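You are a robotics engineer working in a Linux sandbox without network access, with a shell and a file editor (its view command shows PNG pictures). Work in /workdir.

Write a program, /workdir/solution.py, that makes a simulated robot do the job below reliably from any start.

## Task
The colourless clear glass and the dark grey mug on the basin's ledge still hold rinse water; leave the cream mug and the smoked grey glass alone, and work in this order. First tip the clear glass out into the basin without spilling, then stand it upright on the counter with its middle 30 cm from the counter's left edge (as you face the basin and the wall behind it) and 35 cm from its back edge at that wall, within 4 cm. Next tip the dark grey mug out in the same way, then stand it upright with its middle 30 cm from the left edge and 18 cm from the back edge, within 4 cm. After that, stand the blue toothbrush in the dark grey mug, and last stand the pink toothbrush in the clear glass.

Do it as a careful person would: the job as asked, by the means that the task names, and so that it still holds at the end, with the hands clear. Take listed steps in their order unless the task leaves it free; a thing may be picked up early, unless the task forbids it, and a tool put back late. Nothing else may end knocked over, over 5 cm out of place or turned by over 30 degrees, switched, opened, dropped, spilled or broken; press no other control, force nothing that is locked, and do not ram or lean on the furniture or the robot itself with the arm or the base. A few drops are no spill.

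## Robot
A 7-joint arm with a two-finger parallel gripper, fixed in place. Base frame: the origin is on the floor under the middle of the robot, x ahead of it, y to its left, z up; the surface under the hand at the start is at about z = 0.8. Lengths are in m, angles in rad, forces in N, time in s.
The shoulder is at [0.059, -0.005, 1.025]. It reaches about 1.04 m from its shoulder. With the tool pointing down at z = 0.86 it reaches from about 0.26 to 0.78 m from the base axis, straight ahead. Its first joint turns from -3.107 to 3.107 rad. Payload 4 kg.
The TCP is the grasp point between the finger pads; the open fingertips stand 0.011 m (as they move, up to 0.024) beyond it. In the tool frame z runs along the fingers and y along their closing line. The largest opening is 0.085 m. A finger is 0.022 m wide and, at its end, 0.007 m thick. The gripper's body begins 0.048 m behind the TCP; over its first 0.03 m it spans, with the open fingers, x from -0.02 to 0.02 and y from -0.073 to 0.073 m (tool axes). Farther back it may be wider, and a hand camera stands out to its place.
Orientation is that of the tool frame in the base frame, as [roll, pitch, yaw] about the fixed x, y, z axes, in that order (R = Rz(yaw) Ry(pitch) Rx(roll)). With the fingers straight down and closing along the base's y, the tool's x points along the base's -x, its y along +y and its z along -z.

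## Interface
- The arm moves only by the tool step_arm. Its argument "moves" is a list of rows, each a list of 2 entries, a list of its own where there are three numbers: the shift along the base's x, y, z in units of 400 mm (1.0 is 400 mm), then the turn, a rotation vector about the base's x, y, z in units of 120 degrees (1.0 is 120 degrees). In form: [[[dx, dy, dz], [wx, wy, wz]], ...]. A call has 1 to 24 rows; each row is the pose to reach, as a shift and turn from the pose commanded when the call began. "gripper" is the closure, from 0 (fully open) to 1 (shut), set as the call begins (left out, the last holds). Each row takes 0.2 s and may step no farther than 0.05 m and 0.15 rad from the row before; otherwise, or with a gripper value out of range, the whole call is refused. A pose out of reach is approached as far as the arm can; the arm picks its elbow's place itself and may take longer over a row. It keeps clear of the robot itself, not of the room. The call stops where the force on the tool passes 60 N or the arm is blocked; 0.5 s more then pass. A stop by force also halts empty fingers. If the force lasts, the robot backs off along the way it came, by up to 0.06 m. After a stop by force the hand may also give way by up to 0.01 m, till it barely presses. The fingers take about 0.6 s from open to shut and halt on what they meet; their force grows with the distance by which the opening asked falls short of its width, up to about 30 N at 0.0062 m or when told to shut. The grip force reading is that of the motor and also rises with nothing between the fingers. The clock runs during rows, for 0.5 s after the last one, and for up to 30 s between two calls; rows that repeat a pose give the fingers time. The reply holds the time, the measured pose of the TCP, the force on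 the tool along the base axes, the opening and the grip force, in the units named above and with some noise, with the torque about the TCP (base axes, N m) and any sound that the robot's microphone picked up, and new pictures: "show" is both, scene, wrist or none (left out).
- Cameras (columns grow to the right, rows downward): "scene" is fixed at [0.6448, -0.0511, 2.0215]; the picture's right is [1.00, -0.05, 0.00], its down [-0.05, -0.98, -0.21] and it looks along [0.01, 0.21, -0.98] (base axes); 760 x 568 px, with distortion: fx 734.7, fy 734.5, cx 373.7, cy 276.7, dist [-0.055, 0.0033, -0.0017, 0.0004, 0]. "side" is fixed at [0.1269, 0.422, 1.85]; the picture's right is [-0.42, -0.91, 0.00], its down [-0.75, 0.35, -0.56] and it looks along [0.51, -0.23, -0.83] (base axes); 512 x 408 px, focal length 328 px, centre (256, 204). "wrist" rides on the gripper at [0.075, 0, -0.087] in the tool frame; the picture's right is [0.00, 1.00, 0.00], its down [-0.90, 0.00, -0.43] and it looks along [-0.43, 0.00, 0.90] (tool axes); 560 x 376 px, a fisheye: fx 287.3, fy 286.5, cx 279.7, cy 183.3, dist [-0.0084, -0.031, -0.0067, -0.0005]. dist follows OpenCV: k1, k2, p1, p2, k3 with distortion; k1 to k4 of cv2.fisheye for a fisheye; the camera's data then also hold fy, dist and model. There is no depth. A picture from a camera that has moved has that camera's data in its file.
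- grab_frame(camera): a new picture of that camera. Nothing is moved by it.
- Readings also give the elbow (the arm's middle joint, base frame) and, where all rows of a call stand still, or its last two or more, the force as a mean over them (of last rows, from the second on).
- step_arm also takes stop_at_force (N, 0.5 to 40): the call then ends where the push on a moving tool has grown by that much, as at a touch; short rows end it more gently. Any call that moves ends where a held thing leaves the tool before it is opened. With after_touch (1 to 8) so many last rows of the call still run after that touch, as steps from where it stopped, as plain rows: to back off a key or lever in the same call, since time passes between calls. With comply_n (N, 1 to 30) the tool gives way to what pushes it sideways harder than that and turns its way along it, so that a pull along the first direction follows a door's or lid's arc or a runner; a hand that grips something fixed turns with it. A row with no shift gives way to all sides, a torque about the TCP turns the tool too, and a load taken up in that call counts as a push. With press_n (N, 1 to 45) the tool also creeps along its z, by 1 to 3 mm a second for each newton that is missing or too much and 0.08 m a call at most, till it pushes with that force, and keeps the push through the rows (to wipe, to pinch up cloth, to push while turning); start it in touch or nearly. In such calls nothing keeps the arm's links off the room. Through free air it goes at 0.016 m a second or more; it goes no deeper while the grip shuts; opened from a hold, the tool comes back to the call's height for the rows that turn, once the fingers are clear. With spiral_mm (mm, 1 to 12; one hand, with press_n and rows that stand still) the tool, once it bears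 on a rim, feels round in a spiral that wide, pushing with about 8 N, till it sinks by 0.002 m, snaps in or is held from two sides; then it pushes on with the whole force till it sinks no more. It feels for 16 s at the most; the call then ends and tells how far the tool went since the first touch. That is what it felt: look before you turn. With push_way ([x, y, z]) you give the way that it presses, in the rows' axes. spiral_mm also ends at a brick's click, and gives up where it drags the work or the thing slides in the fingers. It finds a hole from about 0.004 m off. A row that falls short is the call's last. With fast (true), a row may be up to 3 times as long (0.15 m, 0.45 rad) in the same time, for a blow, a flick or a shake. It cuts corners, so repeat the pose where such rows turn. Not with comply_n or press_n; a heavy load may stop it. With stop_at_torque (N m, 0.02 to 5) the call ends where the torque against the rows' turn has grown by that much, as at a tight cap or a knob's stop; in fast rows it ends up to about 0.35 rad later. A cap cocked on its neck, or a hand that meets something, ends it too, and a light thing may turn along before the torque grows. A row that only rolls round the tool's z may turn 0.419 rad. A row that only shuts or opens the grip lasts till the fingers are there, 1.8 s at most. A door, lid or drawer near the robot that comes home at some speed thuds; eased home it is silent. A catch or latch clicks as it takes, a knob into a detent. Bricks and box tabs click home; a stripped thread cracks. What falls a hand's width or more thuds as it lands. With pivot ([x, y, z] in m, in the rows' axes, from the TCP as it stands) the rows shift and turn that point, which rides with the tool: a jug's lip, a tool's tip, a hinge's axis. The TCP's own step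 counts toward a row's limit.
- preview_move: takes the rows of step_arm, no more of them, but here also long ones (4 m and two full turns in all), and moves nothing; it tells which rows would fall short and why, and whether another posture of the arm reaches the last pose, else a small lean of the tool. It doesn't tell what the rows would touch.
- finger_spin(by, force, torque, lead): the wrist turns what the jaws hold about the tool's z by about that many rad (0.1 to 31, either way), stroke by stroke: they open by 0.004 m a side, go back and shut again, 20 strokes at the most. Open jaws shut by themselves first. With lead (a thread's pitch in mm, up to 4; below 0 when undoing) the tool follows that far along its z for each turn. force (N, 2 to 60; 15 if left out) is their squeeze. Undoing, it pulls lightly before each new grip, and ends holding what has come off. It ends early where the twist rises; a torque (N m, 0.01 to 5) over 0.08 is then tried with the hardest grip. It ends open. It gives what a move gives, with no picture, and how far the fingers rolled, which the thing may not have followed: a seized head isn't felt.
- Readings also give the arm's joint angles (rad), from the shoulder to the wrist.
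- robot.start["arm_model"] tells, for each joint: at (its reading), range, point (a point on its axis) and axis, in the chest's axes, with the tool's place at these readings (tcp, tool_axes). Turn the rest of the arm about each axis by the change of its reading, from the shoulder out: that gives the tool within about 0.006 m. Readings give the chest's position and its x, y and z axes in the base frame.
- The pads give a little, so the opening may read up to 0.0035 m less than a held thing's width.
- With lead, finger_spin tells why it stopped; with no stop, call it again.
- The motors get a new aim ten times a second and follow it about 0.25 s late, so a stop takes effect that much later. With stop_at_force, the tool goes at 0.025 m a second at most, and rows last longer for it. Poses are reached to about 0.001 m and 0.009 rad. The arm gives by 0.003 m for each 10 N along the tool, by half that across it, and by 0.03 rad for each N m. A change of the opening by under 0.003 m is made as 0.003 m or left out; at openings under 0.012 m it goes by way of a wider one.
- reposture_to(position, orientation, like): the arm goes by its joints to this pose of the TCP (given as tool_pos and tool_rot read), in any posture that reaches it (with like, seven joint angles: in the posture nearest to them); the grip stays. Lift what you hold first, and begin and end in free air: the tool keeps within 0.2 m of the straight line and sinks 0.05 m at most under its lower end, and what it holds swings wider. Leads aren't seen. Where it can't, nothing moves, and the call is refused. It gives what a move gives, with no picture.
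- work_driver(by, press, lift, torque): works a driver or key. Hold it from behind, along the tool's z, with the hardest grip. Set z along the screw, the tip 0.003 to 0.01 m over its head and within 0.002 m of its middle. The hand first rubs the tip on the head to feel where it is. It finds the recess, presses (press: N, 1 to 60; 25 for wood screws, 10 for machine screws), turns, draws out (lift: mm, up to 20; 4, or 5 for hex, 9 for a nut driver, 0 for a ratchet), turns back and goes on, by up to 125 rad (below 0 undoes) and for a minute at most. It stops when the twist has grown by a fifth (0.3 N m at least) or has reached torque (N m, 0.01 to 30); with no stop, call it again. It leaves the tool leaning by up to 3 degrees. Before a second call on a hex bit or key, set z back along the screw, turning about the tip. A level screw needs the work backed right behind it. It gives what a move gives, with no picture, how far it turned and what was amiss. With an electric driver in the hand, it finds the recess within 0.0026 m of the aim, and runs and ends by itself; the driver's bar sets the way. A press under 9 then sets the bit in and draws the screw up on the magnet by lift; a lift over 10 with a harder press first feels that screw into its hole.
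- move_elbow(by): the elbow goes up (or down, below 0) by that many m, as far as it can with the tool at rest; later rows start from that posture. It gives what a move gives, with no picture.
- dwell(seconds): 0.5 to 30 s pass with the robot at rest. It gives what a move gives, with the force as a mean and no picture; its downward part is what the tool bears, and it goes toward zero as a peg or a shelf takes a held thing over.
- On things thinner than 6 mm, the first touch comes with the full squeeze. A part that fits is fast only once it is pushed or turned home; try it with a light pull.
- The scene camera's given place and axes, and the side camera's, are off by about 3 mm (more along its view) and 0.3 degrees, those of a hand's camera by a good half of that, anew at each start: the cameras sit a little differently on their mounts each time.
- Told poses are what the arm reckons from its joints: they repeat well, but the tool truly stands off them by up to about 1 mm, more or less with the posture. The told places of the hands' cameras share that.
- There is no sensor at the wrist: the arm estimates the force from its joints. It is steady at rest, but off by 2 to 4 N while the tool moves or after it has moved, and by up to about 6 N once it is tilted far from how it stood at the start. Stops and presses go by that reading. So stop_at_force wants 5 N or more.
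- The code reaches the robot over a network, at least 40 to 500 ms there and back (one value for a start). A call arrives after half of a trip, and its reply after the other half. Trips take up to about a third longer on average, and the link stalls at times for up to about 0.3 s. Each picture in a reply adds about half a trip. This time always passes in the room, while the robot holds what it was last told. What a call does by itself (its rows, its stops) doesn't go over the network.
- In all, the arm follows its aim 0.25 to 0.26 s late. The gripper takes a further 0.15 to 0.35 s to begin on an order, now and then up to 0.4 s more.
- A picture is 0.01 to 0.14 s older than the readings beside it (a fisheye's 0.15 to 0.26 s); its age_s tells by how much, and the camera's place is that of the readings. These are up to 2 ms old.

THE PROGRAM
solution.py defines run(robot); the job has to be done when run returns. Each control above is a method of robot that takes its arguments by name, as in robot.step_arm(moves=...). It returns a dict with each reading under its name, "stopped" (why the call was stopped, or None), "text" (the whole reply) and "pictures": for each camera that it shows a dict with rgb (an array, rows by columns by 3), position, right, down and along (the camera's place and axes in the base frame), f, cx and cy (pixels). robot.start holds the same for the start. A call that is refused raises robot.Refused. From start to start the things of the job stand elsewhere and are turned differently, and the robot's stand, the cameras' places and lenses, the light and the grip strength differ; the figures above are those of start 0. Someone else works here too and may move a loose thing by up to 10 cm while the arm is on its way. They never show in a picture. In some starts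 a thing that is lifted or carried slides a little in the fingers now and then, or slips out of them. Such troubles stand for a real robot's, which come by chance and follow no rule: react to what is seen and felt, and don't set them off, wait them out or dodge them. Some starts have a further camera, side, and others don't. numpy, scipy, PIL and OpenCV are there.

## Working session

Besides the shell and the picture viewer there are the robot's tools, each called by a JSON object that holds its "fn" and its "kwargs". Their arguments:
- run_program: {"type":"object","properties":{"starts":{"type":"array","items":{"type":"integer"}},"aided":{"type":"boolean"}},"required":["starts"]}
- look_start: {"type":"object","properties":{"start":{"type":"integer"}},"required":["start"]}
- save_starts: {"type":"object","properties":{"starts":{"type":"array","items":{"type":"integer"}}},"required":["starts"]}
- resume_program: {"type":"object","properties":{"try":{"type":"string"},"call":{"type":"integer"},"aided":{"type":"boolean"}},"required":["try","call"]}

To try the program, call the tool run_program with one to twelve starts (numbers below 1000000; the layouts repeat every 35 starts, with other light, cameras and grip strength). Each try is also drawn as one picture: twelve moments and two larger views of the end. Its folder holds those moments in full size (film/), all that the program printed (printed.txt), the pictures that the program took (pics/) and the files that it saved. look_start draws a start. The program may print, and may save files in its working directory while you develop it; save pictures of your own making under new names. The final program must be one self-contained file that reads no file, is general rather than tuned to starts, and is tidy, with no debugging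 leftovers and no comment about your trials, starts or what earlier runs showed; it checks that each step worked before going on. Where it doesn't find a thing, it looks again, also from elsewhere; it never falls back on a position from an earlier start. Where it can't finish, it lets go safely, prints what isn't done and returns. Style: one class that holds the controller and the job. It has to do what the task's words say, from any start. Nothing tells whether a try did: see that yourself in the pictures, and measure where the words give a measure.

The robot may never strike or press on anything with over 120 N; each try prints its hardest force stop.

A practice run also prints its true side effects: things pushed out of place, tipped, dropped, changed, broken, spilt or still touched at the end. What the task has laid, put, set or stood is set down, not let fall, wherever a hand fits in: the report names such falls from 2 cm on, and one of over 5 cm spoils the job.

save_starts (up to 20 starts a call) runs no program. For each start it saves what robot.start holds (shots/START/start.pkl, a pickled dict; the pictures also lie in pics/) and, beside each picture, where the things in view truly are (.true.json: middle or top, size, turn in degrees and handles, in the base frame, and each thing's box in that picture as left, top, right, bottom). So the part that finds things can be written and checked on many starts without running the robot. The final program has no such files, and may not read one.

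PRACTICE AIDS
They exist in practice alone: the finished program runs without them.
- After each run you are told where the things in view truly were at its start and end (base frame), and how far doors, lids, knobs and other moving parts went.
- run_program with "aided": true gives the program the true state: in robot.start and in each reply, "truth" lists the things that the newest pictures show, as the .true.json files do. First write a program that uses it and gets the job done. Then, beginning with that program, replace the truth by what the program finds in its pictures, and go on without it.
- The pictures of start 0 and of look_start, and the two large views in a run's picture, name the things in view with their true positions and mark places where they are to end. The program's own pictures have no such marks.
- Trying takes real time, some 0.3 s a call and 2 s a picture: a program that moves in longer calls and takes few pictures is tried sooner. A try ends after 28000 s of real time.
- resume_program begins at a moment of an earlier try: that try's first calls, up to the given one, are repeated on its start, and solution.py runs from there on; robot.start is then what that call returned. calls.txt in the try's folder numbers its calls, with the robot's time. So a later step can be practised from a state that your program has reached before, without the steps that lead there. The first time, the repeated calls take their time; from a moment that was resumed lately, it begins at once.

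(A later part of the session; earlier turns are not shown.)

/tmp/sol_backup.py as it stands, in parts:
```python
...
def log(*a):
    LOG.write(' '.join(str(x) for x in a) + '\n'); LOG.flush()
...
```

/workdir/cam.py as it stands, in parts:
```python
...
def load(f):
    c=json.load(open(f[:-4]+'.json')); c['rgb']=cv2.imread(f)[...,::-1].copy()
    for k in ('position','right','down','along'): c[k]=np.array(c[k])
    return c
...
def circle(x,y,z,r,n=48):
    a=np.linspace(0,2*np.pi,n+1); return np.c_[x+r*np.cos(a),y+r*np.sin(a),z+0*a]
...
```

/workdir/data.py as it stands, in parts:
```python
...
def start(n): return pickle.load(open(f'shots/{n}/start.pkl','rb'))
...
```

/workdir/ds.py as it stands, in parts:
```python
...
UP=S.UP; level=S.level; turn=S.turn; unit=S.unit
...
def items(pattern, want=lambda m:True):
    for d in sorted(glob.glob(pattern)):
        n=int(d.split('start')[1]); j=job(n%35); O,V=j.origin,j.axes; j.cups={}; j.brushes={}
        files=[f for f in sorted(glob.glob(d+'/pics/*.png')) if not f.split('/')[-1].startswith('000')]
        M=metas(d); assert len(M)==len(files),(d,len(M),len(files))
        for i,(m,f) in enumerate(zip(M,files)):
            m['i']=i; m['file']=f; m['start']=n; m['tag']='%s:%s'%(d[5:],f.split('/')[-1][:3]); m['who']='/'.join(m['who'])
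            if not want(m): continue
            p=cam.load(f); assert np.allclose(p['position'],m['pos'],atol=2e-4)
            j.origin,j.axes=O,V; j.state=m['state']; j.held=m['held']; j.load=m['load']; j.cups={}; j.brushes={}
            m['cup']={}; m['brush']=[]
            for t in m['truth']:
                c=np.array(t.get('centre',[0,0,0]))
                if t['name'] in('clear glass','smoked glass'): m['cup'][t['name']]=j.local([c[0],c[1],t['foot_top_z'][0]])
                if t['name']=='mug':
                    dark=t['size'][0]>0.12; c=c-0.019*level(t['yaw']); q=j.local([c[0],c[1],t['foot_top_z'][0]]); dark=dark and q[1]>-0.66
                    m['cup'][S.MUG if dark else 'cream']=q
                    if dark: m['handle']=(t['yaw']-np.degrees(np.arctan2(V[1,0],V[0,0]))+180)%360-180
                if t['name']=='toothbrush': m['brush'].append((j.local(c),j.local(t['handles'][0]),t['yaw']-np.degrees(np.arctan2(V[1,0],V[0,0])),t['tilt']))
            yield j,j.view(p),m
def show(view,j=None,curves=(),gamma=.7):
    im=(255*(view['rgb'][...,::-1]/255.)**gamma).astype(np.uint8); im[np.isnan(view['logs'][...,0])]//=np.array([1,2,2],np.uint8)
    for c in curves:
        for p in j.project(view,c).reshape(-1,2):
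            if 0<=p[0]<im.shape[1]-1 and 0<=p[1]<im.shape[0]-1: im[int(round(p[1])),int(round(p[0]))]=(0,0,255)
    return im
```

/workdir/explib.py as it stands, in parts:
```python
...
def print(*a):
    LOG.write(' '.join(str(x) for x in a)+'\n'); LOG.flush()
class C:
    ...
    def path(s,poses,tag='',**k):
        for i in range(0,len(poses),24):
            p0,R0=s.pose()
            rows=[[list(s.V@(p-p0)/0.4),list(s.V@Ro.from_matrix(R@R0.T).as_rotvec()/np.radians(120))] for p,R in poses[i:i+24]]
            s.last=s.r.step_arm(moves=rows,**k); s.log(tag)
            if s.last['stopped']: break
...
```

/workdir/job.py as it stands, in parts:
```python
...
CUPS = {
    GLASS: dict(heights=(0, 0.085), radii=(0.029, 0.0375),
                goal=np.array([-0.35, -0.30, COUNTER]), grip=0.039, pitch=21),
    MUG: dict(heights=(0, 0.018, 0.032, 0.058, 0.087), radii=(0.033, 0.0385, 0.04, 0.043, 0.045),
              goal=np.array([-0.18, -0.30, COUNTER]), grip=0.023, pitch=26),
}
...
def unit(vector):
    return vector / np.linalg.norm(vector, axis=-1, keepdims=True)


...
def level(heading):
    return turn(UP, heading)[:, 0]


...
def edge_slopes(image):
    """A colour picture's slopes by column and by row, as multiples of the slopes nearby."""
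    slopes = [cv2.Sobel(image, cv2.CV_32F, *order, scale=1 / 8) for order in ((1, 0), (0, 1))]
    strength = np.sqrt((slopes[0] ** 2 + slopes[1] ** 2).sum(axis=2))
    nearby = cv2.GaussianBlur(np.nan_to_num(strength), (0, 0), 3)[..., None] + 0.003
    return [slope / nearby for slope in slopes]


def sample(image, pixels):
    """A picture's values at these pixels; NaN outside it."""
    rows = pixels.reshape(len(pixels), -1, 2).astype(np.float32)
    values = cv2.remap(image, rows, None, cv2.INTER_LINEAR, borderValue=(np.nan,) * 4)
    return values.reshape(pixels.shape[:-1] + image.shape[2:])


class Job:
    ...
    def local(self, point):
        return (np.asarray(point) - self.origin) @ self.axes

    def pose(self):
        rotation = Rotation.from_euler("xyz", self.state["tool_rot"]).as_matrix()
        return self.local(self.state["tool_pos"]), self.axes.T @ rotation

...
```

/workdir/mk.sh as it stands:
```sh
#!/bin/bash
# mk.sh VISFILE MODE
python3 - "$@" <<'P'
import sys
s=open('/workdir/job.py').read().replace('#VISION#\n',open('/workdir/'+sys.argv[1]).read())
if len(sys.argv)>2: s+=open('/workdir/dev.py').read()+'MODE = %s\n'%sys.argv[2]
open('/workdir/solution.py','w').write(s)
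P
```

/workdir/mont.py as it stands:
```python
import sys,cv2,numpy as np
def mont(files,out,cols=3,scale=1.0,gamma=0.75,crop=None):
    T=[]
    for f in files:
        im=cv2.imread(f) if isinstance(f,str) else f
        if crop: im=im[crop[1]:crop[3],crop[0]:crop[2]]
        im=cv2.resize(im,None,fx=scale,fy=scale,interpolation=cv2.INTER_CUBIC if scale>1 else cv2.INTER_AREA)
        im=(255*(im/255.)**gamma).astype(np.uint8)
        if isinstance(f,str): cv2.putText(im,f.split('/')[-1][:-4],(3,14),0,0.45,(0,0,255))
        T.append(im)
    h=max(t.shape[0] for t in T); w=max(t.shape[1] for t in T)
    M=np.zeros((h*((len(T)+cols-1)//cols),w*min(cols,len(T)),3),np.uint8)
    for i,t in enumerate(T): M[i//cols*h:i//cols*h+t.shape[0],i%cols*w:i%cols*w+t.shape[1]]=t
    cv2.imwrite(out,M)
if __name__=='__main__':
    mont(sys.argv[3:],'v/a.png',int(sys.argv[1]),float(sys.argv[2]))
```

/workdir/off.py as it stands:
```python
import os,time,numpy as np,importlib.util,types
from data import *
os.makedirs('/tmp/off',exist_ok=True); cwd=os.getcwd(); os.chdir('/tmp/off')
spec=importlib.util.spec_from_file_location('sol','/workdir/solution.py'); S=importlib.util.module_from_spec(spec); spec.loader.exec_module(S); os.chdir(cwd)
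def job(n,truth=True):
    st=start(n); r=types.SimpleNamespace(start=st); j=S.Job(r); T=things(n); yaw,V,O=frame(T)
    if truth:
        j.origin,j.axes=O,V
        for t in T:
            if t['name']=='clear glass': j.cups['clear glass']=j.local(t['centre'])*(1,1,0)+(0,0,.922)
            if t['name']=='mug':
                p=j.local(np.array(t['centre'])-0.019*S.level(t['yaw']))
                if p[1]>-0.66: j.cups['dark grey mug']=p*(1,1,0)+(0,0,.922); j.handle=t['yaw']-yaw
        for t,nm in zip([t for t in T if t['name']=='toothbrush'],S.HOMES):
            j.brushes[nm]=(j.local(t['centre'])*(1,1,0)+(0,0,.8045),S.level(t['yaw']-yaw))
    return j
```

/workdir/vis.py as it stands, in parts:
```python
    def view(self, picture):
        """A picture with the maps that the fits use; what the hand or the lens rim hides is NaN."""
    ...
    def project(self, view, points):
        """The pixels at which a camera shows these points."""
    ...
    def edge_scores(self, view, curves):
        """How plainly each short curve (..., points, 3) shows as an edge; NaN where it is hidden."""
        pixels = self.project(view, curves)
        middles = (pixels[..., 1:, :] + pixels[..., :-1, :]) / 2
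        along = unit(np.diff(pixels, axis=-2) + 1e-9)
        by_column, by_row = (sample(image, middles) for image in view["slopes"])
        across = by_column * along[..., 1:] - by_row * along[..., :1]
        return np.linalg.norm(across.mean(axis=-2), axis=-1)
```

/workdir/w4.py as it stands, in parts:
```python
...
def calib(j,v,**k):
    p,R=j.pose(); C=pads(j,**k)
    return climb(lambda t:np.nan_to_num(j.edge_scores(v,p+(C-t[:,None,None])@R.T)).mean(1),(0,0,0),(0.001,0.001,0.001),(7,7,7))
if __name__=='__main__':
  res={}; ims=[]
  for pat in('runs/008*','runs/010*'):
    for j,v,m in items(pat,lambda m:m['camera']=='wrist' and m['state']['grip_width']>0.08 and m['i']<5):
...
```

View /workdir/v/a.png

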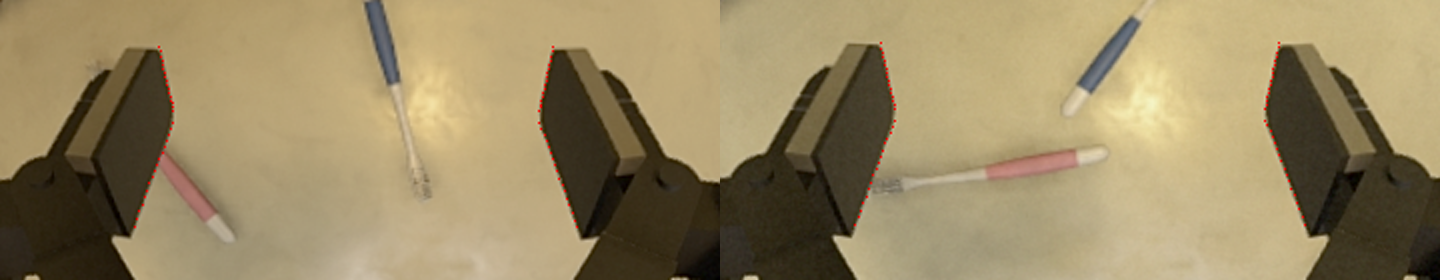

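```bash
cd /workdir && cat > w5.py <<'E'
from ds import *
from w4 import calib, climb
import itertools, sys
def split(a,b,n): c=np.linspace(a,b,n+1); return np.linspace(c[:-1],c[1:],7,axis=1)
def outline(name,feet,eye):
    cup=S.CUPS[name]; H,R=cup['heights'],cup['radii']
    toward=eye-feet; d=np.hypot(toward[:,0],toward[:,1])[:,None,None]; a0=np.arctan2(toward[:,1],toward[:,0])[:,None,None]
    def pts(a,r,z): return feet[:,None,None]+np.stack(np.broadcast_arrays(r*np.cos(a0+a),r*np.sin(a0+a),z),-1)
    z=split(0.004,H[-1]-0.008,3); r=np.interp(z,H,R); slope=(np.interp(z+.004,H,R)-np.interp(z-.004,H,R))/.008
    phi=np.arccos(np.clip((r+slope*(toward[:,2,None,None]-z))/d,-1,1))
    c=[pts(split(0,2*np.pi,8),R[-1]-(0.0032 if name==S.MUG else 0),H[-1]),pts(phi,r,z),pts(-phi,r,z),pts(split(-1,1,3)*phi[:,:1,:1],R[0],0.0)]
    if name==S.GLASS: c+=[pts(split(0,2*np.pi,6),np.interp(h,H,R)-0.002,h) for h in np.arange(0.008,0.04,0.002)]
    return np.concatenate(c,axis=1)
def calibrated(pat,want):
    off={}
    for j,v,m in items(pat,lambda m:m['camera']=='wrist' and (m['i']==0 or want(m))):
        if m['i']==0:
            raw=cam.load(m['file']); raw['model']='x'; vv=j.view(raw); vv['model']='fisheye'; o=calib(j,vv)[0]
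        v['position']=v['position']+j.axes@j.pose()[1]@o
        if want(m): yield j,v,m
if __name__=='__main__':
  out=[]
  for pat in('runs/008*','runs/010*'):
    for j,v,m in calibrated(pat,lambda m:not('measure' in m['who'] or 'recheck' in m['who'])):
      eye=j.local(v['position']); name=S.GLASS
      if name not in m['cup']: continue
      foot=m['cup'][name]; dist=np.linalg.norm(eye-foot)
      if dist>0.42: continue
      if foot[2]>.9: gx,gy=np.arange(-.1,-.03,.002),np.arange(-.64,-.44,.002)
      else: gx,gy=foot[0]+np.arange(-.06,.06,.002),foot[1]+np.arange(-.06,.06,.002)
      feet=np.stack(np.meshgrid(gx,gy,[round(foot[2],3)]),-1).reshape(-1,3)
      s=j.edge_scores(v,outline(name,feet,eye)); k=np.linalg.norm(feet-foot,axis=1).argmin()
      if np.isnan(s[k,:17]).mean()>.15: continue
      out.append((m['tag'],m['who'],dist,foot,feet,s.astype(np.float16)))
  pickle.dump(out,open('/tmp/glass.pkl','wb'))
E
time python3 w5.py 2>&1 | grep -v Warn
cat > w6.py <<'E'
import pickle,numpy as np
D=pickle.load(open('/tmp/glass.pkl','rb'))
def water(s): return s[:,17:].reshape(len(s),-1,6)
W=np.array([.5,1,1,.5,.5,1,1,.5]+[1]*9)
V={'plain':lambda s:s[:,:17].mean(1),'clip1.2':lambda s:np.minimum(s[:,:17],1.2).mean(1),'clip.9':lambda s:np.minimum(s[:,:17],.9).mean(1),
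 'w clip1.2':lambda s:np.minimum(s[:,:17],1.2)@W/W.sum(),
 'water':lambda s:(s[:,:17].sum(1)+water(s).sum(2).max(1))/23,
 'water clip':lambda s:(np.minimum(s[:,:17],1.2).sum(1)+np.minimum(water(s),1.2).sum(2).max(1))/23,
 'water clip w':lambda s:(np.minimum(s[:,:17],1.2)@W+np.minimum(water(s),1.2).sum(2).max(1))/(W.sum()+6)}
for grp,sel in(('ledge near',lambda d,f:f[2]>.9 and d<.27),('ledge far',lambda d,f:f[2]>.9 and d>=.27),('counter',lambda d,f:f[2]<.9)):
  print(grp)
  for n,f in V.items():
    T=[];F=[];E=[]
    for tag,who,dist,foot,feet,s in D:
        if not sel(dist,foot): continue
        t=f(np.nan_to_num(s.astype(float),nan=.35)); d=np.linalg.norm((feet-foot)[:,:2],axis=1)
        k=np.where(d<.012,t,0).argmax(); T.append(t[k]); F.append(t[d>.02].max()); E.append(d[k])
    T,F,E=map(np.array,(T,F,E)); print('  %-13s n%d true min %.2f p10 %.2f med %.2f | false med %.2f max %.2f | ratio min %.2f p10 %.2f| err med %.1f max %.1f'%(n,len(T),T.min(),np.percentile(T,10),np.median(T),np.median(F),F.max(),(T/F).min(),np.percentile(T/F,10),1000*np.median(E),1000*E.max()))
E
python3 w6.py
```

```text
ledge near
  plain         n16 true min 0.58 p10 0.65 med 0.75 | false med 0.82 max 0.94 | ratio min 0.65 p10 0.77| err med 1.4 max 4.1
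  clip1.2       n16 true min 0.57 p10 0.62 med 0.71 | false med 0.72 max 0.82 | ratio min 0.72 p10 0.80| err med 1.4 max 2.8
  clip.9        n16 true min 0.54 p10 0.57 med 0.64 | false med 0.63 max 0.71 | ratio min 0.79 p10 0.83| err med 1.4 max 2.2
  w clip1.2     n16 true min 0.60 p10 0.65 med 0.73 | false med 0.73 max 0.86 | ratio min 0.75 p10 0.82| err med 1.4 max 4.1
  water         n16 true min 0.63 p10 0.69 med 0.75 | false med 0.72 max 0.81 | ratio min 0.81 p10 0.91| err med 1.4 max 4.2
  water clip    n16 true min 0.62 p10 0.66 med 0.71 | false med 0.65 max 0.73 | ratio min 0.86 p10 0.96| err med 1.4 max 4.1
  water clip w  n16 true min 0.65 p10 0.68 med 0.74 | false med 0.66 max 0.75 | ratio min 0.91 p10 0.98| err med 1.4 max 4.1
ledge far
  plain         n28 true min 0.69 p10 0.72 med 0.83 | false med 0.84 max 0.96 | ratio min 0.83 p10 0.88| err med 1.4 max 4.5
  clip1.2       n28 true min 0.68 p10 0.71 med 0.81 | false med 0.77 max 0.87 | ratio min 0.89 p10 0.95| err med 1.4 max 4.5
  clip.9        n28 true min 0.60 p10 0.65 med 0.71 | false med 0.67 max 0.74 | ratio min 0.91 p10 0.95| err med 1.4 max 4.5
  w clip1.2     n28 true min 0.70 p10 0.74 med 0.86 | false med 0.80 max 0.87 | ratio min 0.91 p10 0.95| err med 1.4 max 4.5
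  water         n28 true min 0.72 p10 0.75 med 0.83 | false med 0.82 max 0.90 | ratio min 0.93 p10 0.95| err med 1.4 max 4.5
  water clip    n28 true min 0.70 p10 0.72 med 0.80 | false med 0.74 max 0.79 | ratio min 0.99 p10 1.01| err med 1.4 max 4.5
  water clip w  n28 true min 0.72 p10 0.74 med 0.83 | false med 0.76 max 0.81 | ratio min 0.96 p10 0.99| err med 1.4 max 4.5
counter
  plain         n15 true min 0.79 p10 0.83 med 0.90 | false med 0.60 max 0.69 | ratio min 1.40 p10 1.41| err med 2.0 max 4.5
  clip1.2       n15 true min 0.77 p10 0.80 med 0.86 | false med 0.60 max 0.64 | ratio min 1.35 p10 1.41| err med 2.0 max 4.5
  clip.9        n15 true min 0.71 p10 0.72 med 0.76 | false med 0.55 max 0.61 | ratio min 1.18 p10 1.28| err med 2.0 max 4.5
  w clip1.2     n15 true min 0.77 p10 0.83 med 0.92 | false med 0.61 max 0.66 | ratio min 1.34 p10 1.42| err med 2.0 max 4.5
  water         n15 true min 0.75 p10 0.78 med 0.82 | false med 0.58 max 0.62 | ratio min 1.29 p10 1.35| err med 2.0 max 4.5
  water clip    n15 true min 0.73 p10 0.76 med 0.79 | false med 0.56 max 0.61 | ratio min 1.30 p10 1.35| err med 2.0 max 4.5
  water clip w  n15 true min 0.73 p10 0.77 med 0.81 | false med 0.58 max 0.62 | ratio min 1.31 p10 1.33| err med 2.0 max 4.5
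real	1m4.793s
user	0m52.678s
sys	0m10.403s
```

```bash
cd /workdir && sed -i 's/F.append(t\[d>.02\].max())/F.append(t[(d>.02)\&((foot[2]<.9)|(np.linalg.norm(feet[:,:2]-(-.0676,-.595),axis=1)>.076))].max())/' w6.py && python3 w6.py | head -16
```

```text
ledge near
  plain         n16 true min 0.58 p10 0.65 med 0.75 | false med 0.59 max 0.69 | ratio min 0.87 p10 1.07| err med 1.4 max 4.1
  clip1.2       n16 true min 0.57 p10 0.62 med 0.71 | false med 0.58 max 0.65 | ratio min 0.87 p10 1.05| err med 1.4 max 2.8
  clip.9        n16 true min 0.54 p10 0.57 med 0.64 | false med 0.55 max 0.62 | ratio min 0.87 p10 1.00| err med 1.4 max 2.2
  w clip1.2     n16 true min 0.60 p10 0.65 med 0.73 | false med 0.61 max 0.69 | ratio min 0.87 p10 1.04| err med 1.4 max 4.1
  water         n16 true min 0.63 p10 0.69 med 0.75 | false med 0.59 max 0.64 | ratio min 1.00 p10 1.17| err med 1.4 max 4.2
  water clip    n16 true min 0.62 p10 0.66 med 0.71 | false med 0.58 max 0.63 | ratio min 1.00 p10 1.15| err med 1.4 max 4.1
  water clip w  n16 true min 0.65 p10 0.68 med 0.74 | false med 0.59 max 0.65 | ratio min 1.00 p10 1.14| err med 1.4 max 4.1
ledge far
  plain         n28 true min 0.69 p10 0.72 med 0.83 | false med 0.59 max 0.69 | ratio min 1.19 p10 1.26| err med 1.4 max 4.5
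  clip1.2       n28 true min 0.68 p10 0.71 med 0.81 | false med 0.59 max 0.66 | ratio min 1.19 p10 1.24| err med 1.4 max 4.5
  clip.9        n28 true min 0.60 p10 0.65 med 0.71 | false med 0.55 max 0.62 | ratio min 1.14 p10 1.19| err med 1.4 max 4.5
  w clip1.2     n28 true min 0.70 p10 0.74 med 0.86 | false med 0.62 max 0.70 | ratio min 1.20 p10 1.23| err med 1.4 max 4.5
  water         n28 true min 0.72 p10 0.75 med 0.83 | false med 0.62 max 0.71 | ratio min 1.15 p10 1.24| err med 1.4 max 4.5
  water clip    n28 true min 0.70 p10 0.72 med 0.80 | false med 0.61 max 0.68 | ratio min 1.14 p10 1.21| err med 1.4 max 4.5
  water clip w  n28 true min 0.72 p10 0.74 med 0.83 | false med 0.63 max 0.71 | ratio min 1.16 p10 1.21| err med 1.4 max 4.5
```

```bash
cd /workdir && cat > w7.py <<'E'
from w5 import *
import w5
def mk(v,sig,wide,g0,hp,grey):
    logs=np.log(v['rgb'].astype(np.float32)+12)
    if grey: logs=np.log(v['rgb'].astype(np.float32).mean(2)+12)[...,None]*1.7
    s=cv2.GaussianBlur(logs,(0,0),sig)
    if hp: s=s-cv2.GaussianBlur(logs,(0,0),hp)
    s=s.reshape(logs.shape)
    g=[cv2.Sobel(s,cv2.CV_32F,*o,scale=1/8).reshape(logs.shape) for o in((1,0),(0,1))]
    n=cv2.GaussianBlur(np.sqrt((g[0]**2+g[1]**2).sum(2)),(0,0),wide)[...,None]+g0
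    g=[x/n for x in g]
    for x in g: x[np.isnan(v['logs'][...,0])]=np.nan
    return g
if not os.path.exists('/tmp/g2.pkl'):
  out=[]
  w5.split=lambda a,b,n:(lambda c:np.linspace(c[:-1],c[1:],17,axis=1))(np.linspace(a,b,n+1))
  for pat in('runs/008*','runs/010*'):
    for j,v,m in calibrated(pat,lambda m:not('measure' in m['who'] or 'recheck' in m['who'])):
      if S.GLASS not in m['cup']: continue
      foot=m['cup'][S.GLASS]; eye=j.local(v['position']); dist=np.linalg.norm(eye-foot)
      if dist>0.42 or foot[2]<.9 or (dist>.27 and m['start'] not in(2,7,13,21,30,14)): continue
      gx,gy=np.arange(-.1,-.03,.0025),np.arange(-.53,-.44,.0025)
      feet=np.stack(np.meshgrid(gx,gy,[.922]),-1).reshape(-1,3); feet=feet[np.linalg.norm(feet[:,:2]-(-.0676,-.595),axis=1)>.076]
      px=j.project(v,outline(S.GLASS,feet,eye)[:,:17]).astype(np.float32)
      out.append((dist,foot,feet,px,dict(rgb=v['rgb'],logs=v['logs'])))
  pickle.dump(out,open('/tmp/g2.pkl','wb'))
D=pickle.load(open('/tmp/g2.pkl','rb'))
def run(*cfg):
  R={}
  for dist,foot,feet,px,v in D:
    mid=(px[...,1:,:]+px[...,:-1,:])/2; t=unit(np.diff(px,axis=-2)+1e-6)
    gx,gy=(S.sample(x,mid).reshape(mid.shape[:-1]+(-1,)) for x in mk(v,*cfg))
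    gn=gx*t[...,1:]-gy*t[...,:1]; gt=gx*t[...,:1]+gy*t[...,1:]
    a=np.linalg.norm(gn.mean(-2),axis=-1); b=np.linalg.norm(gt.mean(-2),axis=-1); c=np.linalg.norm(gt,axis=-1).mean(-1)
    d=np.linalg.norm((feet-foot)[:,:2],axis=1)
    for n,s in(('n',a),('n-t',a-b),('n-|t|',a-c),('n-2t+',np.maximum(a-2*b,0)),('ratio',a/(a+2*c+.1))):
      s=np.nan_to_num(s,nan=np.nanmean(s)).mean(1); R.setdefault((n,dist>.27),[]).append((s[d<.008].max(),s[d>.02].max(),s.mean()))
  o=''
  for n in('n','n-t','n-|t|','n-2t+','ratio'):
    o+=' |%s'%n
    for far in(False,True):
      T,F,M=np.array(R[n,far]).T; m=M.mean(); o+=' %.2f/%.2f'%((T.min()-m)/(F.max()-m),np.median((T-m)/(F-m)))
  print(cfg,o,flush=True)
for cfg in eval(sys.argv[1]): run(*cfg)
E
python3 w7.py "[(1,3,.003,0,0),(1,3,.003,0,1),(.7,3,.003,0,1),(1.4,4,.003,0,1),(1,3,.003,3,1),(1,3,.001,3,1),(1,3,.01,0,1),(1,6,.003,0,1),(.7,2,.001,2,1)]" 2>&1 | grep -v Warn
```

```text
(1, 3, 0.003, 0, 0)  |n 0.82/1.62 0.88/1.95 |n-t 0.93/1.65 0.93/1.92 |n-|t| 0.86/1.63 0.98/2.12 |n-2t+ 1.05/1.90 0.93/1.82 |ratio 0.79/1.56 0.77/1.86
(1, 3, 0.003, 0, 1)  |n 0.82/1.65 0.93/1.94 |n-t 0.96/1.74 0.94/1.99 |n-|t| 0.83/1.59 1.04/2.04 |n-2t+ 1.01/2.01 1.04/1.83 |ratio 0.77/1.49 0.78/1.74
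(0.7, 3, 0.003, 0, 1)  |n 0.71/1.68 0.89/1.96 |n-t 0.89/1.82 0.97/1.95 |n-|t| 0.74/1.67 0.99/2.00 |n-2t+ 0.88/1.95 1.19/2.00 |ratio 0.66/1.57 0.77/1.74
(1.4, 4, 0.003, 0, 1)  |n 0.88/1.71 0.96/1.97 |n-t 1.00/1.78 0.91/1.99 |n-|t| 0.90/1.69 1.04/2.06 |n-2t+ 1.06/1.96 0.85/1.80 |ratio 0.75/1.53 0.81/1.75
(1, 3, 0.003, 3, 1)  |n 0.85/1.91 0.77/1.87 |n-t 0.83/1.82 0.78/1.96 |n-|t| 0.81/1.92 0.81/1.76 |n-2t+ 0.76/1.76 0.82/2.00 |ratio 0.67/1.63 0.77/1.68
(1, 3, 0.001, 3, 1)  |n 0.84/1.95 0.75/1.87 |n-t 0.83/1.86 0.78/1.95 |n-|t| 0.87/1.89 0.84/1.81 |n-2t+ 0.75/1.83 0.83/2.02 |ratio 0.66/1.67 0.78/1.65
(1, 3, 0.01, 0, 1)  |n 0.77/1.60 0.90/1.88 |n-t 0.92/1.78 0.94/1.95 |n-|t| 0.76/1.58 1.00/2.04 |n-2t+ 0.92/2.08 1.00/1.76 |ratio 0.77/1.48 0.80/1.73
(1, 6, 0.003, 0, 1)  |n 0.78/1.88 1.06/2.08 |n-t 0.88/1.96 0.96/2.11 |n-|t| 0.75/1.78 1.18/2.19 |n-2t+ 0.90/2.13 1.16/2.08 |ratio 0.76/1.53 0.89/1.80
(0.7, 2, 0.001, 2, 1)  |n 0.73/1.92 0.55/1.70 |n-t 0.74/1.94 0.67/1.93 |n-|t| 0.75/1.93 0.67/1.80 |n-2t+ 0.68/1.91 0.69/1.99 |ratio 0.72/1.92 0.67/1.77
```

```bash
cd /workdir && cat > w8.py <<'E'
import sys; sys.argv=['',"[]"]
from w7 import *
import mont
R=[]
for dist,foot,feet,px,v in D:
    mid=(px[...,1:,:]+px[...,:-1,:])/2; t=unit(np.diff(px,axis=-2)+1e-6)
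    gx,gy=(S.sample(x,mid).reshape(mid.shape[:-1]+(-1,)) for x in mk(v,1,5,.003,0,1))
    gn=gx*t[...,1:]-gy*t[...,:1]; gt=gx*t[...,:1]+gy*t[...,1:]
    a=np.linalg.norm(gn.mean(-2),axis=-1); b=np.linalg.norm(gt.mean(-2),axis=-1)
    s=np.nan_to_num(np.maximum(a-2*b,0),nan=.1); t=s.mean(1); d=np.linalg.norm((feet-foot)[:,:2],axis=1)
    k=np.where(d<.008,t,0).argmax(); f=np.where(d>.02,t,0).argmax()
    im=(255*(v['rgb'][...,::-1]/255.)**.7).astype(np.uint8); c=px[k].reshape(-1,2).mean(0); h=0.075*287/dist; sc=170/h
    M=np.array([[sc,0,170-sc*c[0]],[0,sc,170-sc*c[1]]]); im=cv2.warpAffine(im,M,(340,340),flags=cv2.INTER_CUBIC); raw=im.copy()
    for q,col in((k,(0,0,255)),(f,(255,0,0))):
        for p in (px[q,:,::4].reshape(-1,2)*sc+M[:,2]).round().astype(int): cv2.circle(im,p.tolist(),1,col,-1)
    cv2.putText(im,'%.2f %.2f %.2f d%.2f'%(t[k],t[f],t.mean(),dist),(3,14),0,.5,(255,255,255))
    R.append((t[k]-t[f],raw,im))
R.sort(key=lambda r:r[0]); print([round(r[0],2) for r in R])
mont.mont([r[1] for r in R[:4]]+[r[2] for r in R[:4]],'v/a.png',4,1,1)
E
python3 w8.py 2>&1 | grep -v Warn | sed 's/np.float32//g;s/np.float64//g'
```

```text
[(0.04), (0.06), (0.11), (0.12), (0.15), (0.15), (0.16), (0.17), (0.18), (0.18), (0.19), (0.19), (0.2), (0.2), (0.23), (0.24), (0.24), (0.25), (0.27), (0.28), (0.29), (0.3), (0.31), (0.34), (0.34), (0.35), (0.36), (0.43), (0.46), (0.53)]
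```

View /workdir/v/a.png

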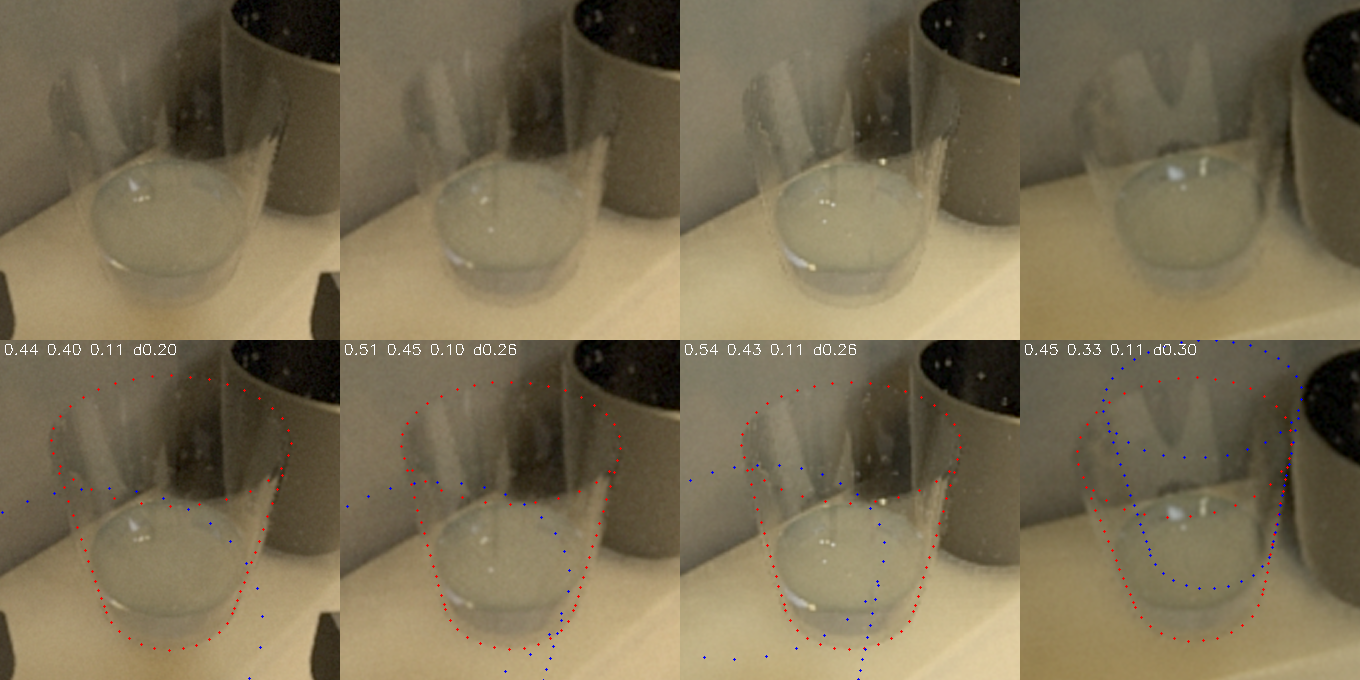

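```bash
cd /workdir && python3 - <<'E'
s=open('vis.py').read()
a=s.index("        across = by_column"); 
s=s[:a]+'''        across = (by_column * along[..., 1:] - by_row * along[..., :1]).mean(axis=-2)
        lengthwise = (by_column * along[..., :1] + by_row * along[..., 1:]).mean(axis=-2)
        return np.maximum(np.linalg.norm(across, axis=-1) - 2 * np.linalg.norm(lengthwise, axis=-1), 0)
'''
open('vis.py','w').write(s)
s=open('job.py').read().replace("np.nan_to_num(strength), (0, 0), 3)","np.nan_to_num(strength), (0, 0), 5)"); open('job.py','w').write(s)
s=open('w5.py').read()
s=s.replace("c[:-1],c[1:],7,axis=1","c[:-1],c[1:],13,axis=1").replace("np.arange(0.008,0.04,0.002)","np.arange(0.008,0.036,0.002)").replace("split(0,2*np.pi,6),np.interp(h,H,R)-0.002,h)","split(0,2*np.pi,8),np.interp(h,H,R)-0.0025,h)")
s=s.replace("np.arange(-.64,-.44,.002)","np.arange(-.54,-.44,.002)").replace("if dist>0.42: continue","if dist>0.42 or foot[2]<.9: continue")
open('w5.py','w').write(s)
E
./mk.sh vis.py; python3 w5.py 2>&1 | grep -v Warn
cat > w6.py <<'E'
import pickle,numpy as np
D=pickle.load(open('/tmp/glass.pkl','rb'))
def water(s): return s[:,17:].reshape(len(s),-1,8)
W=np.array([.5,1,1,.5,.5,1,1,.5]+[1]*9)
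def mix(c,w,Wt=np.ones(17)): return lambda s:(np.minimum(s[:,:17],c)@Wt+w*np.minimum(water(s),c).sum(2).max(1))/(Wt.sum()+8*w)
V={'plain':mix(9,0),'w1':mix(9,1),'w2':mix(9,2),'c1 w1':mix(1,1),'c1 w2':mix(1,2),'c.7 w1':mix(.7,1),'c1 w1 W':mix(1,1,W),'c.5 w1 W':mix(.5,1,W)}
for grp,sel in(('ledge near',lambda d,f:f[2]>.9 and d<.27),('ledge far',lambda d,f:f[2]>.9 and d>=.27)):
  print(grp)
  for n,f in V.items():
    T=[];F=[];E=[]
    for tag,who,dist,foot,feet,s in D:
        if not sel(dist,foot): continue
        t=f(np.nan_to_num(s.astype(float),nan=.1)); d=np.linalg.norm((feet-foot)[:,:2],axis=1)
        k=np.where(d<.012,t,0).argmax(); T.append(t[k]); F.append(t[(d>.02)&(np.linalg.norm(feet[:,:2]-(-.0676,-.595),axis=1)>.076)].max()); E.append(d[k])
        if n=='w1' and dist<.22: print('    ',tag,water(s)[k].mean(1).round(1))
    T,F,E=map(np.array,(T,F,E)); print('  %-13s n%d true min %.2f p10 %.2f med %.2f | false med %.2f max %.2f | ratio min %.2f p10 %.2f| err med %.1f max %.1f'%(n,len(T),T.min(),np.percentile(T,10),np.median(T),np.median(F),F.max(),(T/F).min(),np.percentile(T/F,10),1000*np.median(E),1000*E.max()))
E
python3 w6.py
```

```text
ledge near
  plain         n16 true min 0.42 p10 0.48 med 0.56 | false med 0.32 max 0.50 | ratio min 1.13 p10 1.22| err med 1.4 max 4.1
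     008_start10:027 [0.1 0.2 0.1 0.3 0.4 0.3 0.4 0.5 0.3 0.5 0.5 0.7 0.3 0.3]
     008_start12:013 [0.2 0.1 0.2 0.2 0.4 0.3 0.2 0.3 0.7 0.5 0.3 0.5 0.4 0.3]
     008_start16:013 [0.2 0.3 0.4 0.4 0.4 0.3 0.2 0.1 0.1 0.4 0.8 0.7 0.3 0.3]
     008_start17:014 [0.5 0.3 0.2 0.1 0.2 0.4 0.5 0.4 0.3 0.3 0.4 0.7 0.8 1.3]
     008_start25:013 [0.2 0.1 0.1 0.1 0.3 0.2 0.3 0.6 0.4 0.5 0.5 0.4 0.3 0.2]
     008_start28:014 [0.3 0.2 0.2 0.1 0.3 0.2 0.4 0.6 0.4 0.3 0.3 0.5 0.3 0.1]
     008_start6:012 [0.3 0.3 0.2 0.2 0.3 0.3 0.1 0.1 0.3 0.7 0.4 0.3 0.5 0.5]
     008_start8:013 [0.2 0.1 0.1 0.1 0.2 0.1 0.3 0.6 0.5 0.3 0.3 0.6 0.3 0.1]
  w1            n16 true min 0.48 p10 0.50 med 0.58 | false med 0.34 max 0.43 | ratio min 1.23 p10 1.41| err med 1.4 max 6.1
  w2            n16 true min 0.49 p10 0.52 med 0.61 | false med 0.38 max 0.45 | ratio min 1.30 p10 1.38| err med 1.4 max 6.1
  c1 w1         n16 true min 0.43 p10 0.44 med 0.50 | false med 0.29 max 0.36 | ratio min 1.43 p10 1.54| err med 1.4 max 4.1
  c1 w2         n16 true min 0.44 p10 0.47 med 0.52 | false med 0.33 max 0.38 | ratio min 1.34 p10 1.47| err med 1.7 max 6.1
  c.7 w1        n16 true min 0.36 p10 0.37 med 0.44 | false med 0.26 max 0.32 | ratio min 1.40 p10 1.46| err med 1.4 max 6.1
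  c1 w1 W       n16 true min 0.44 p10 0.45 med 0.52 | false med 0.31 max 0.37 | ratio min 1.40 p10 1.51| err med 1.4 max 4.1
  c.5 w1 W      n16 true min 0.30 p10 0.32 med 0.38 | false med 0.24 max 0.29 | ratio min 1.28 p10 1.37| err med 1.4 max 4.2
ledge far
  plain         n28 true min 0.41 p10 0.44 med 0.58 | false med 0.32 max 0.42 | ratio min 1.21 p10 1.43| err med 1.4 max 6.3
  w1            n28 true min 0.47 p10 0.51 med 0.62 | false med 0.35 max 0.50 | ratio min 1.27 p10 1.43| err med 1.4 max 6.3
  w2            n28 true min 0.49 p10 0.55 med 0.63 | false med 0.38 max 0.55 | ratio min 1.29 p10 1.31| err med 2.1 max 7.1
  c1 w1         n28 true min 0.44 p10 0.47 med 0.53 | false med 0.32 max 0.44 | ratio min 1.21 p10 1.35| err med 1.4 max 6.3
  c1 w2         n28 true min 0.46 p10 0.50 med 0.54 | false med 0.35 max 0.48 | ratio min 1.15 p10 1.27| err med 3.1 max 6.3
  c.7 w1        n28 true min 0.38 p10 0.40 med 0.44 | false med 0.29 max 0.38 | ratio min 1.17 p10 1.24| err med 1.4 max 6.3
  c1 w1 W       n28 true min 0.45 p10 0.50 med 0.55 | false med 0.35 max 0.47 | ratio min 1.20 p10 1.34| err med 1.4 max 6.3
  c.5 w1 W      n28 true min 0.32 p10 0.33 med 0.36 | false med 0.25 max 0.32 | ratio min 1.12 p10 1.15| err med 1.4 max 5.7
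```

```bash
cd /workdir && cat > w9.py <<'E'
from w5 import *
RS=np.arange(-7,1.1,.5)*.001; HS=np.arange(6,45,.5)*.001
for pat in('runs/008*','runs/010*'):
  for j,v,m in calibrated(pat,lambda m:not('measure' in m['who'] or 'recheck' in m['who'])):
    if S.GLASS not in m['cup']: continue
    foot=m['cup'][S.GLASS]; eye=j.local(v['position']); dist=np.linalg.norm(eye-foot)
    if foot[2]<.9 or dist>.31 or (pat[-2]=='8' and dist>.22) or (pat[-2]=='0' and m['i']!=2): continue
    g=np.arange(-4,4.1,.5)*0.001; feet=foot+np.stack(np.meshgrid(g,g,[0]),-1).reshape(-1,3)
    f=feet[np.nan_to_num(j.edge_scores(v,outline(S.GLASS,feet,eye)[:,:17])).mean(1).argmax()]
    a=split(0,2*np.pi,8); z=HS[None,:,None,None]; r=np.interp(z,(0,.085),(.029,.0375))+RS[:,None,None,None]
    s=j.edge_scores(v,f+np.stack(np.broadcast_arrays(r*np.cos(a),r*np.sin(a),z),-1)).mean(-1)
    i,k=np.unravel_index(np.nanargmax(s),s.shape); print(m['tag'],'d%.2f'%dist,((f-foot)*1000)[:2],'dr %.1f h %.1f s %.2f'%(RS[i]*1000,HS[k]*1000,s[i,k]), s.max(1)[::2].round(1))
E
python3 w9.py 2>&1 | grep -v Warn
```

```text
008_start10:027 d0.20 [0.5 0.5] dr 0.0 h 27.0 s 1.27 [0.6 0.6 0.7 0.7 0.8 0.9 0.9 1.3 1.1]
008_start12:013 d0.20 [ 0.5 -1.5] dr -0.5 h 26.0 s 0.94 [0.5 0.4 0.7 0.6 0.5 0.6 0.8 0.9 0.7]
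008_start16:013 d0.20 [-2.5 -0.5] dr -1.0 h 28.5 s 1.01 [0.6 0.7 0.6 0.6 0.6 0.7 1.  0.7 0.6]
008_start17:014 d0.20 [0.5 0.5] dr 0.0 h 27.0 s 1.37 [0.5 0.5 0.6 0.7 0.7 0.8 1.1 1.4 1.2]
008_start25:013 d0.20 [-0.5  0. ] dr -0.5 h 27.0 s 0.92 [0.4 0.4 0.7 0.5 0.5 0.7 0.8 0.9 0.6]
008_start28:014 d0.20 [1.5 2.5] dr 0.5 h 28.0 s 1.11 [0.5 0.5 0.7 0.6 0.7 0.6 0.6 0.9 1.1]
008_start6:012 d0.20 [ 0. -2.] dr 1.0 h 27.5 s 0.70 [0.4 0.4 0.5 0.5 0.5 0.6 0.7 0.6 0.7]
008_start8:013 d0.20 [-0.5  1. ] dr 0.5 h 28.0 s 1.17 [0.5 0.5 0.6 0.5 0.6 0.7 0.8 1.2 1.1]
010_start10:016 d0.31 [1. 1.] dr 0.0 h 27.5 s 1.04 [0.5 0.6 0.6 0.8 0.8 0.8 0.8 1.  1. ]
010_start18:013 d0.31 [2. 0.] dr 0.5 h 27.5 s 1.01 [0.5 0.5 0.5 0.6 0.6 0.7 0.7 1.  1. ]
010_start2:016 d0.31 [0.  0.5] dr 0.5 h 27.5 s 1.02 [0.4 0.5 0.6 0.6 0.6 0.7 0.8 1.  1. ]
```

```bash
cd /workdir
cat > w10.py <<'E'
from ds import *
import mont
T={0:[],1:[]}; H=[]
def chroma(v):
    L=v['logs']; ok=np.isfinite(L[...,0]); px=L[ok]; ref=np.median(px[px[:,1]>np.percentile(px[:,1],60)],axis=0); return L-ref
def go(j,v,brushes,hair,tag):
    C=chroma(v)
    if len(brushes)==2:
      for k,(c,h,yaw,tilt) in enumerate(brushes):
        if tilt<3: P=c*(1,1,0)+.807*UP+np.linspace(-.06,-.01,9)[:,None]*level(yaw)
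        else: d=unit(c-h); P=h+np.linspace(.005,.03,9)[:,None]*d
        s=S.sample(C,j.project(v,P)[None])[0]
        if np.isfinite(s).all(): s=np.median(s,0); T[k].append((s[0]-s[1],s[2]-s[1],s[1],tilt,v['f']>400))
for n in range(40):
    j=job(n); st=start(n); v=j.view(st['pictures']['scene']); go(j,v,[(m,None,np.degrees(np.arctan2(d[1],d[0])),0) for m,d in j.brushes.values()],None,n)
ims=[]
for j,v,m in items('runs/008*',lambda m:'brush' in m['who'] and not m['held']):
    go(j,v,m['brush'],None,m['tag'])
    if m['start'] in(6,16) and m['i'] in(7,14,15):
        C=chroma(v); ims+=[show(v),np.nan_to_num(np.dstack([(C[...,2]-C[...,0])*200,0*C[...,0],(C[...,0]-C[...,1])*400])).clip(0,255).astype(np.uint8)]
for k,a in T.items():
    a=np.array(a)
    for nm,s in(('scene',a[:,4]>0),('wrist flat',(a[:,4]==0)&(a[:,3]<3)),('wrist cup',(a[:,4]==0)&(a[:,3]>=3))):
        print(k,nm,s.sum(),'R-G',np.percentile(a[s,0],[0,10,50,100]).round(2),'B-G',np.percentile(a[s,1],[0,10,50,100]).round(2),'G',np.percentile(a[s,2],[0,10,50,100]).round(2))
mont.mont(ims,'v/a.png',4,.7,1)
E
python3 w10.py 2>&1 | grep -v Warn
```

```text
0 scene 40 R-G [-0.26 -0.22 -0.19  0.05] B-G [-0.07  0.13  0.43  0.55] G [-0.86 -0.82 -0.64 -0.06]
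0 wrist flat 34 R-G [-0.3  -0.26 -0.21 -0.16] B-G [0.41 0.44 0.51 0.64] G [-1.51 -1.   -0.69 -0.48]
0 wrist cup 23 R-G [-0.39 -0.34 -0.29 -0.06] B-G [0.26 0.31 0.55 0.65] G [-0.93 -0.9  -0.7  -0.23]
1 scene 40 R-G [0.01 0.22 0.32 0.35] B-G [0.03 0.11 0.22 0.29] G [-0.65 -0.48 -0.35 -0.17]
1 wrist flat 31 R-G [0.17 0.32 0.36 0.4 ] B-G [0.   0.16 0.21 0.35] G [-1.46 -0.49 -0.37 -0.22]
1 wrist cup 18 R-G [0.27 0.31 0.39 0.42] B-G [0.13 0.15 0.21 0.37] G [-0.51 -0.48 -0.41 -0.22]
```

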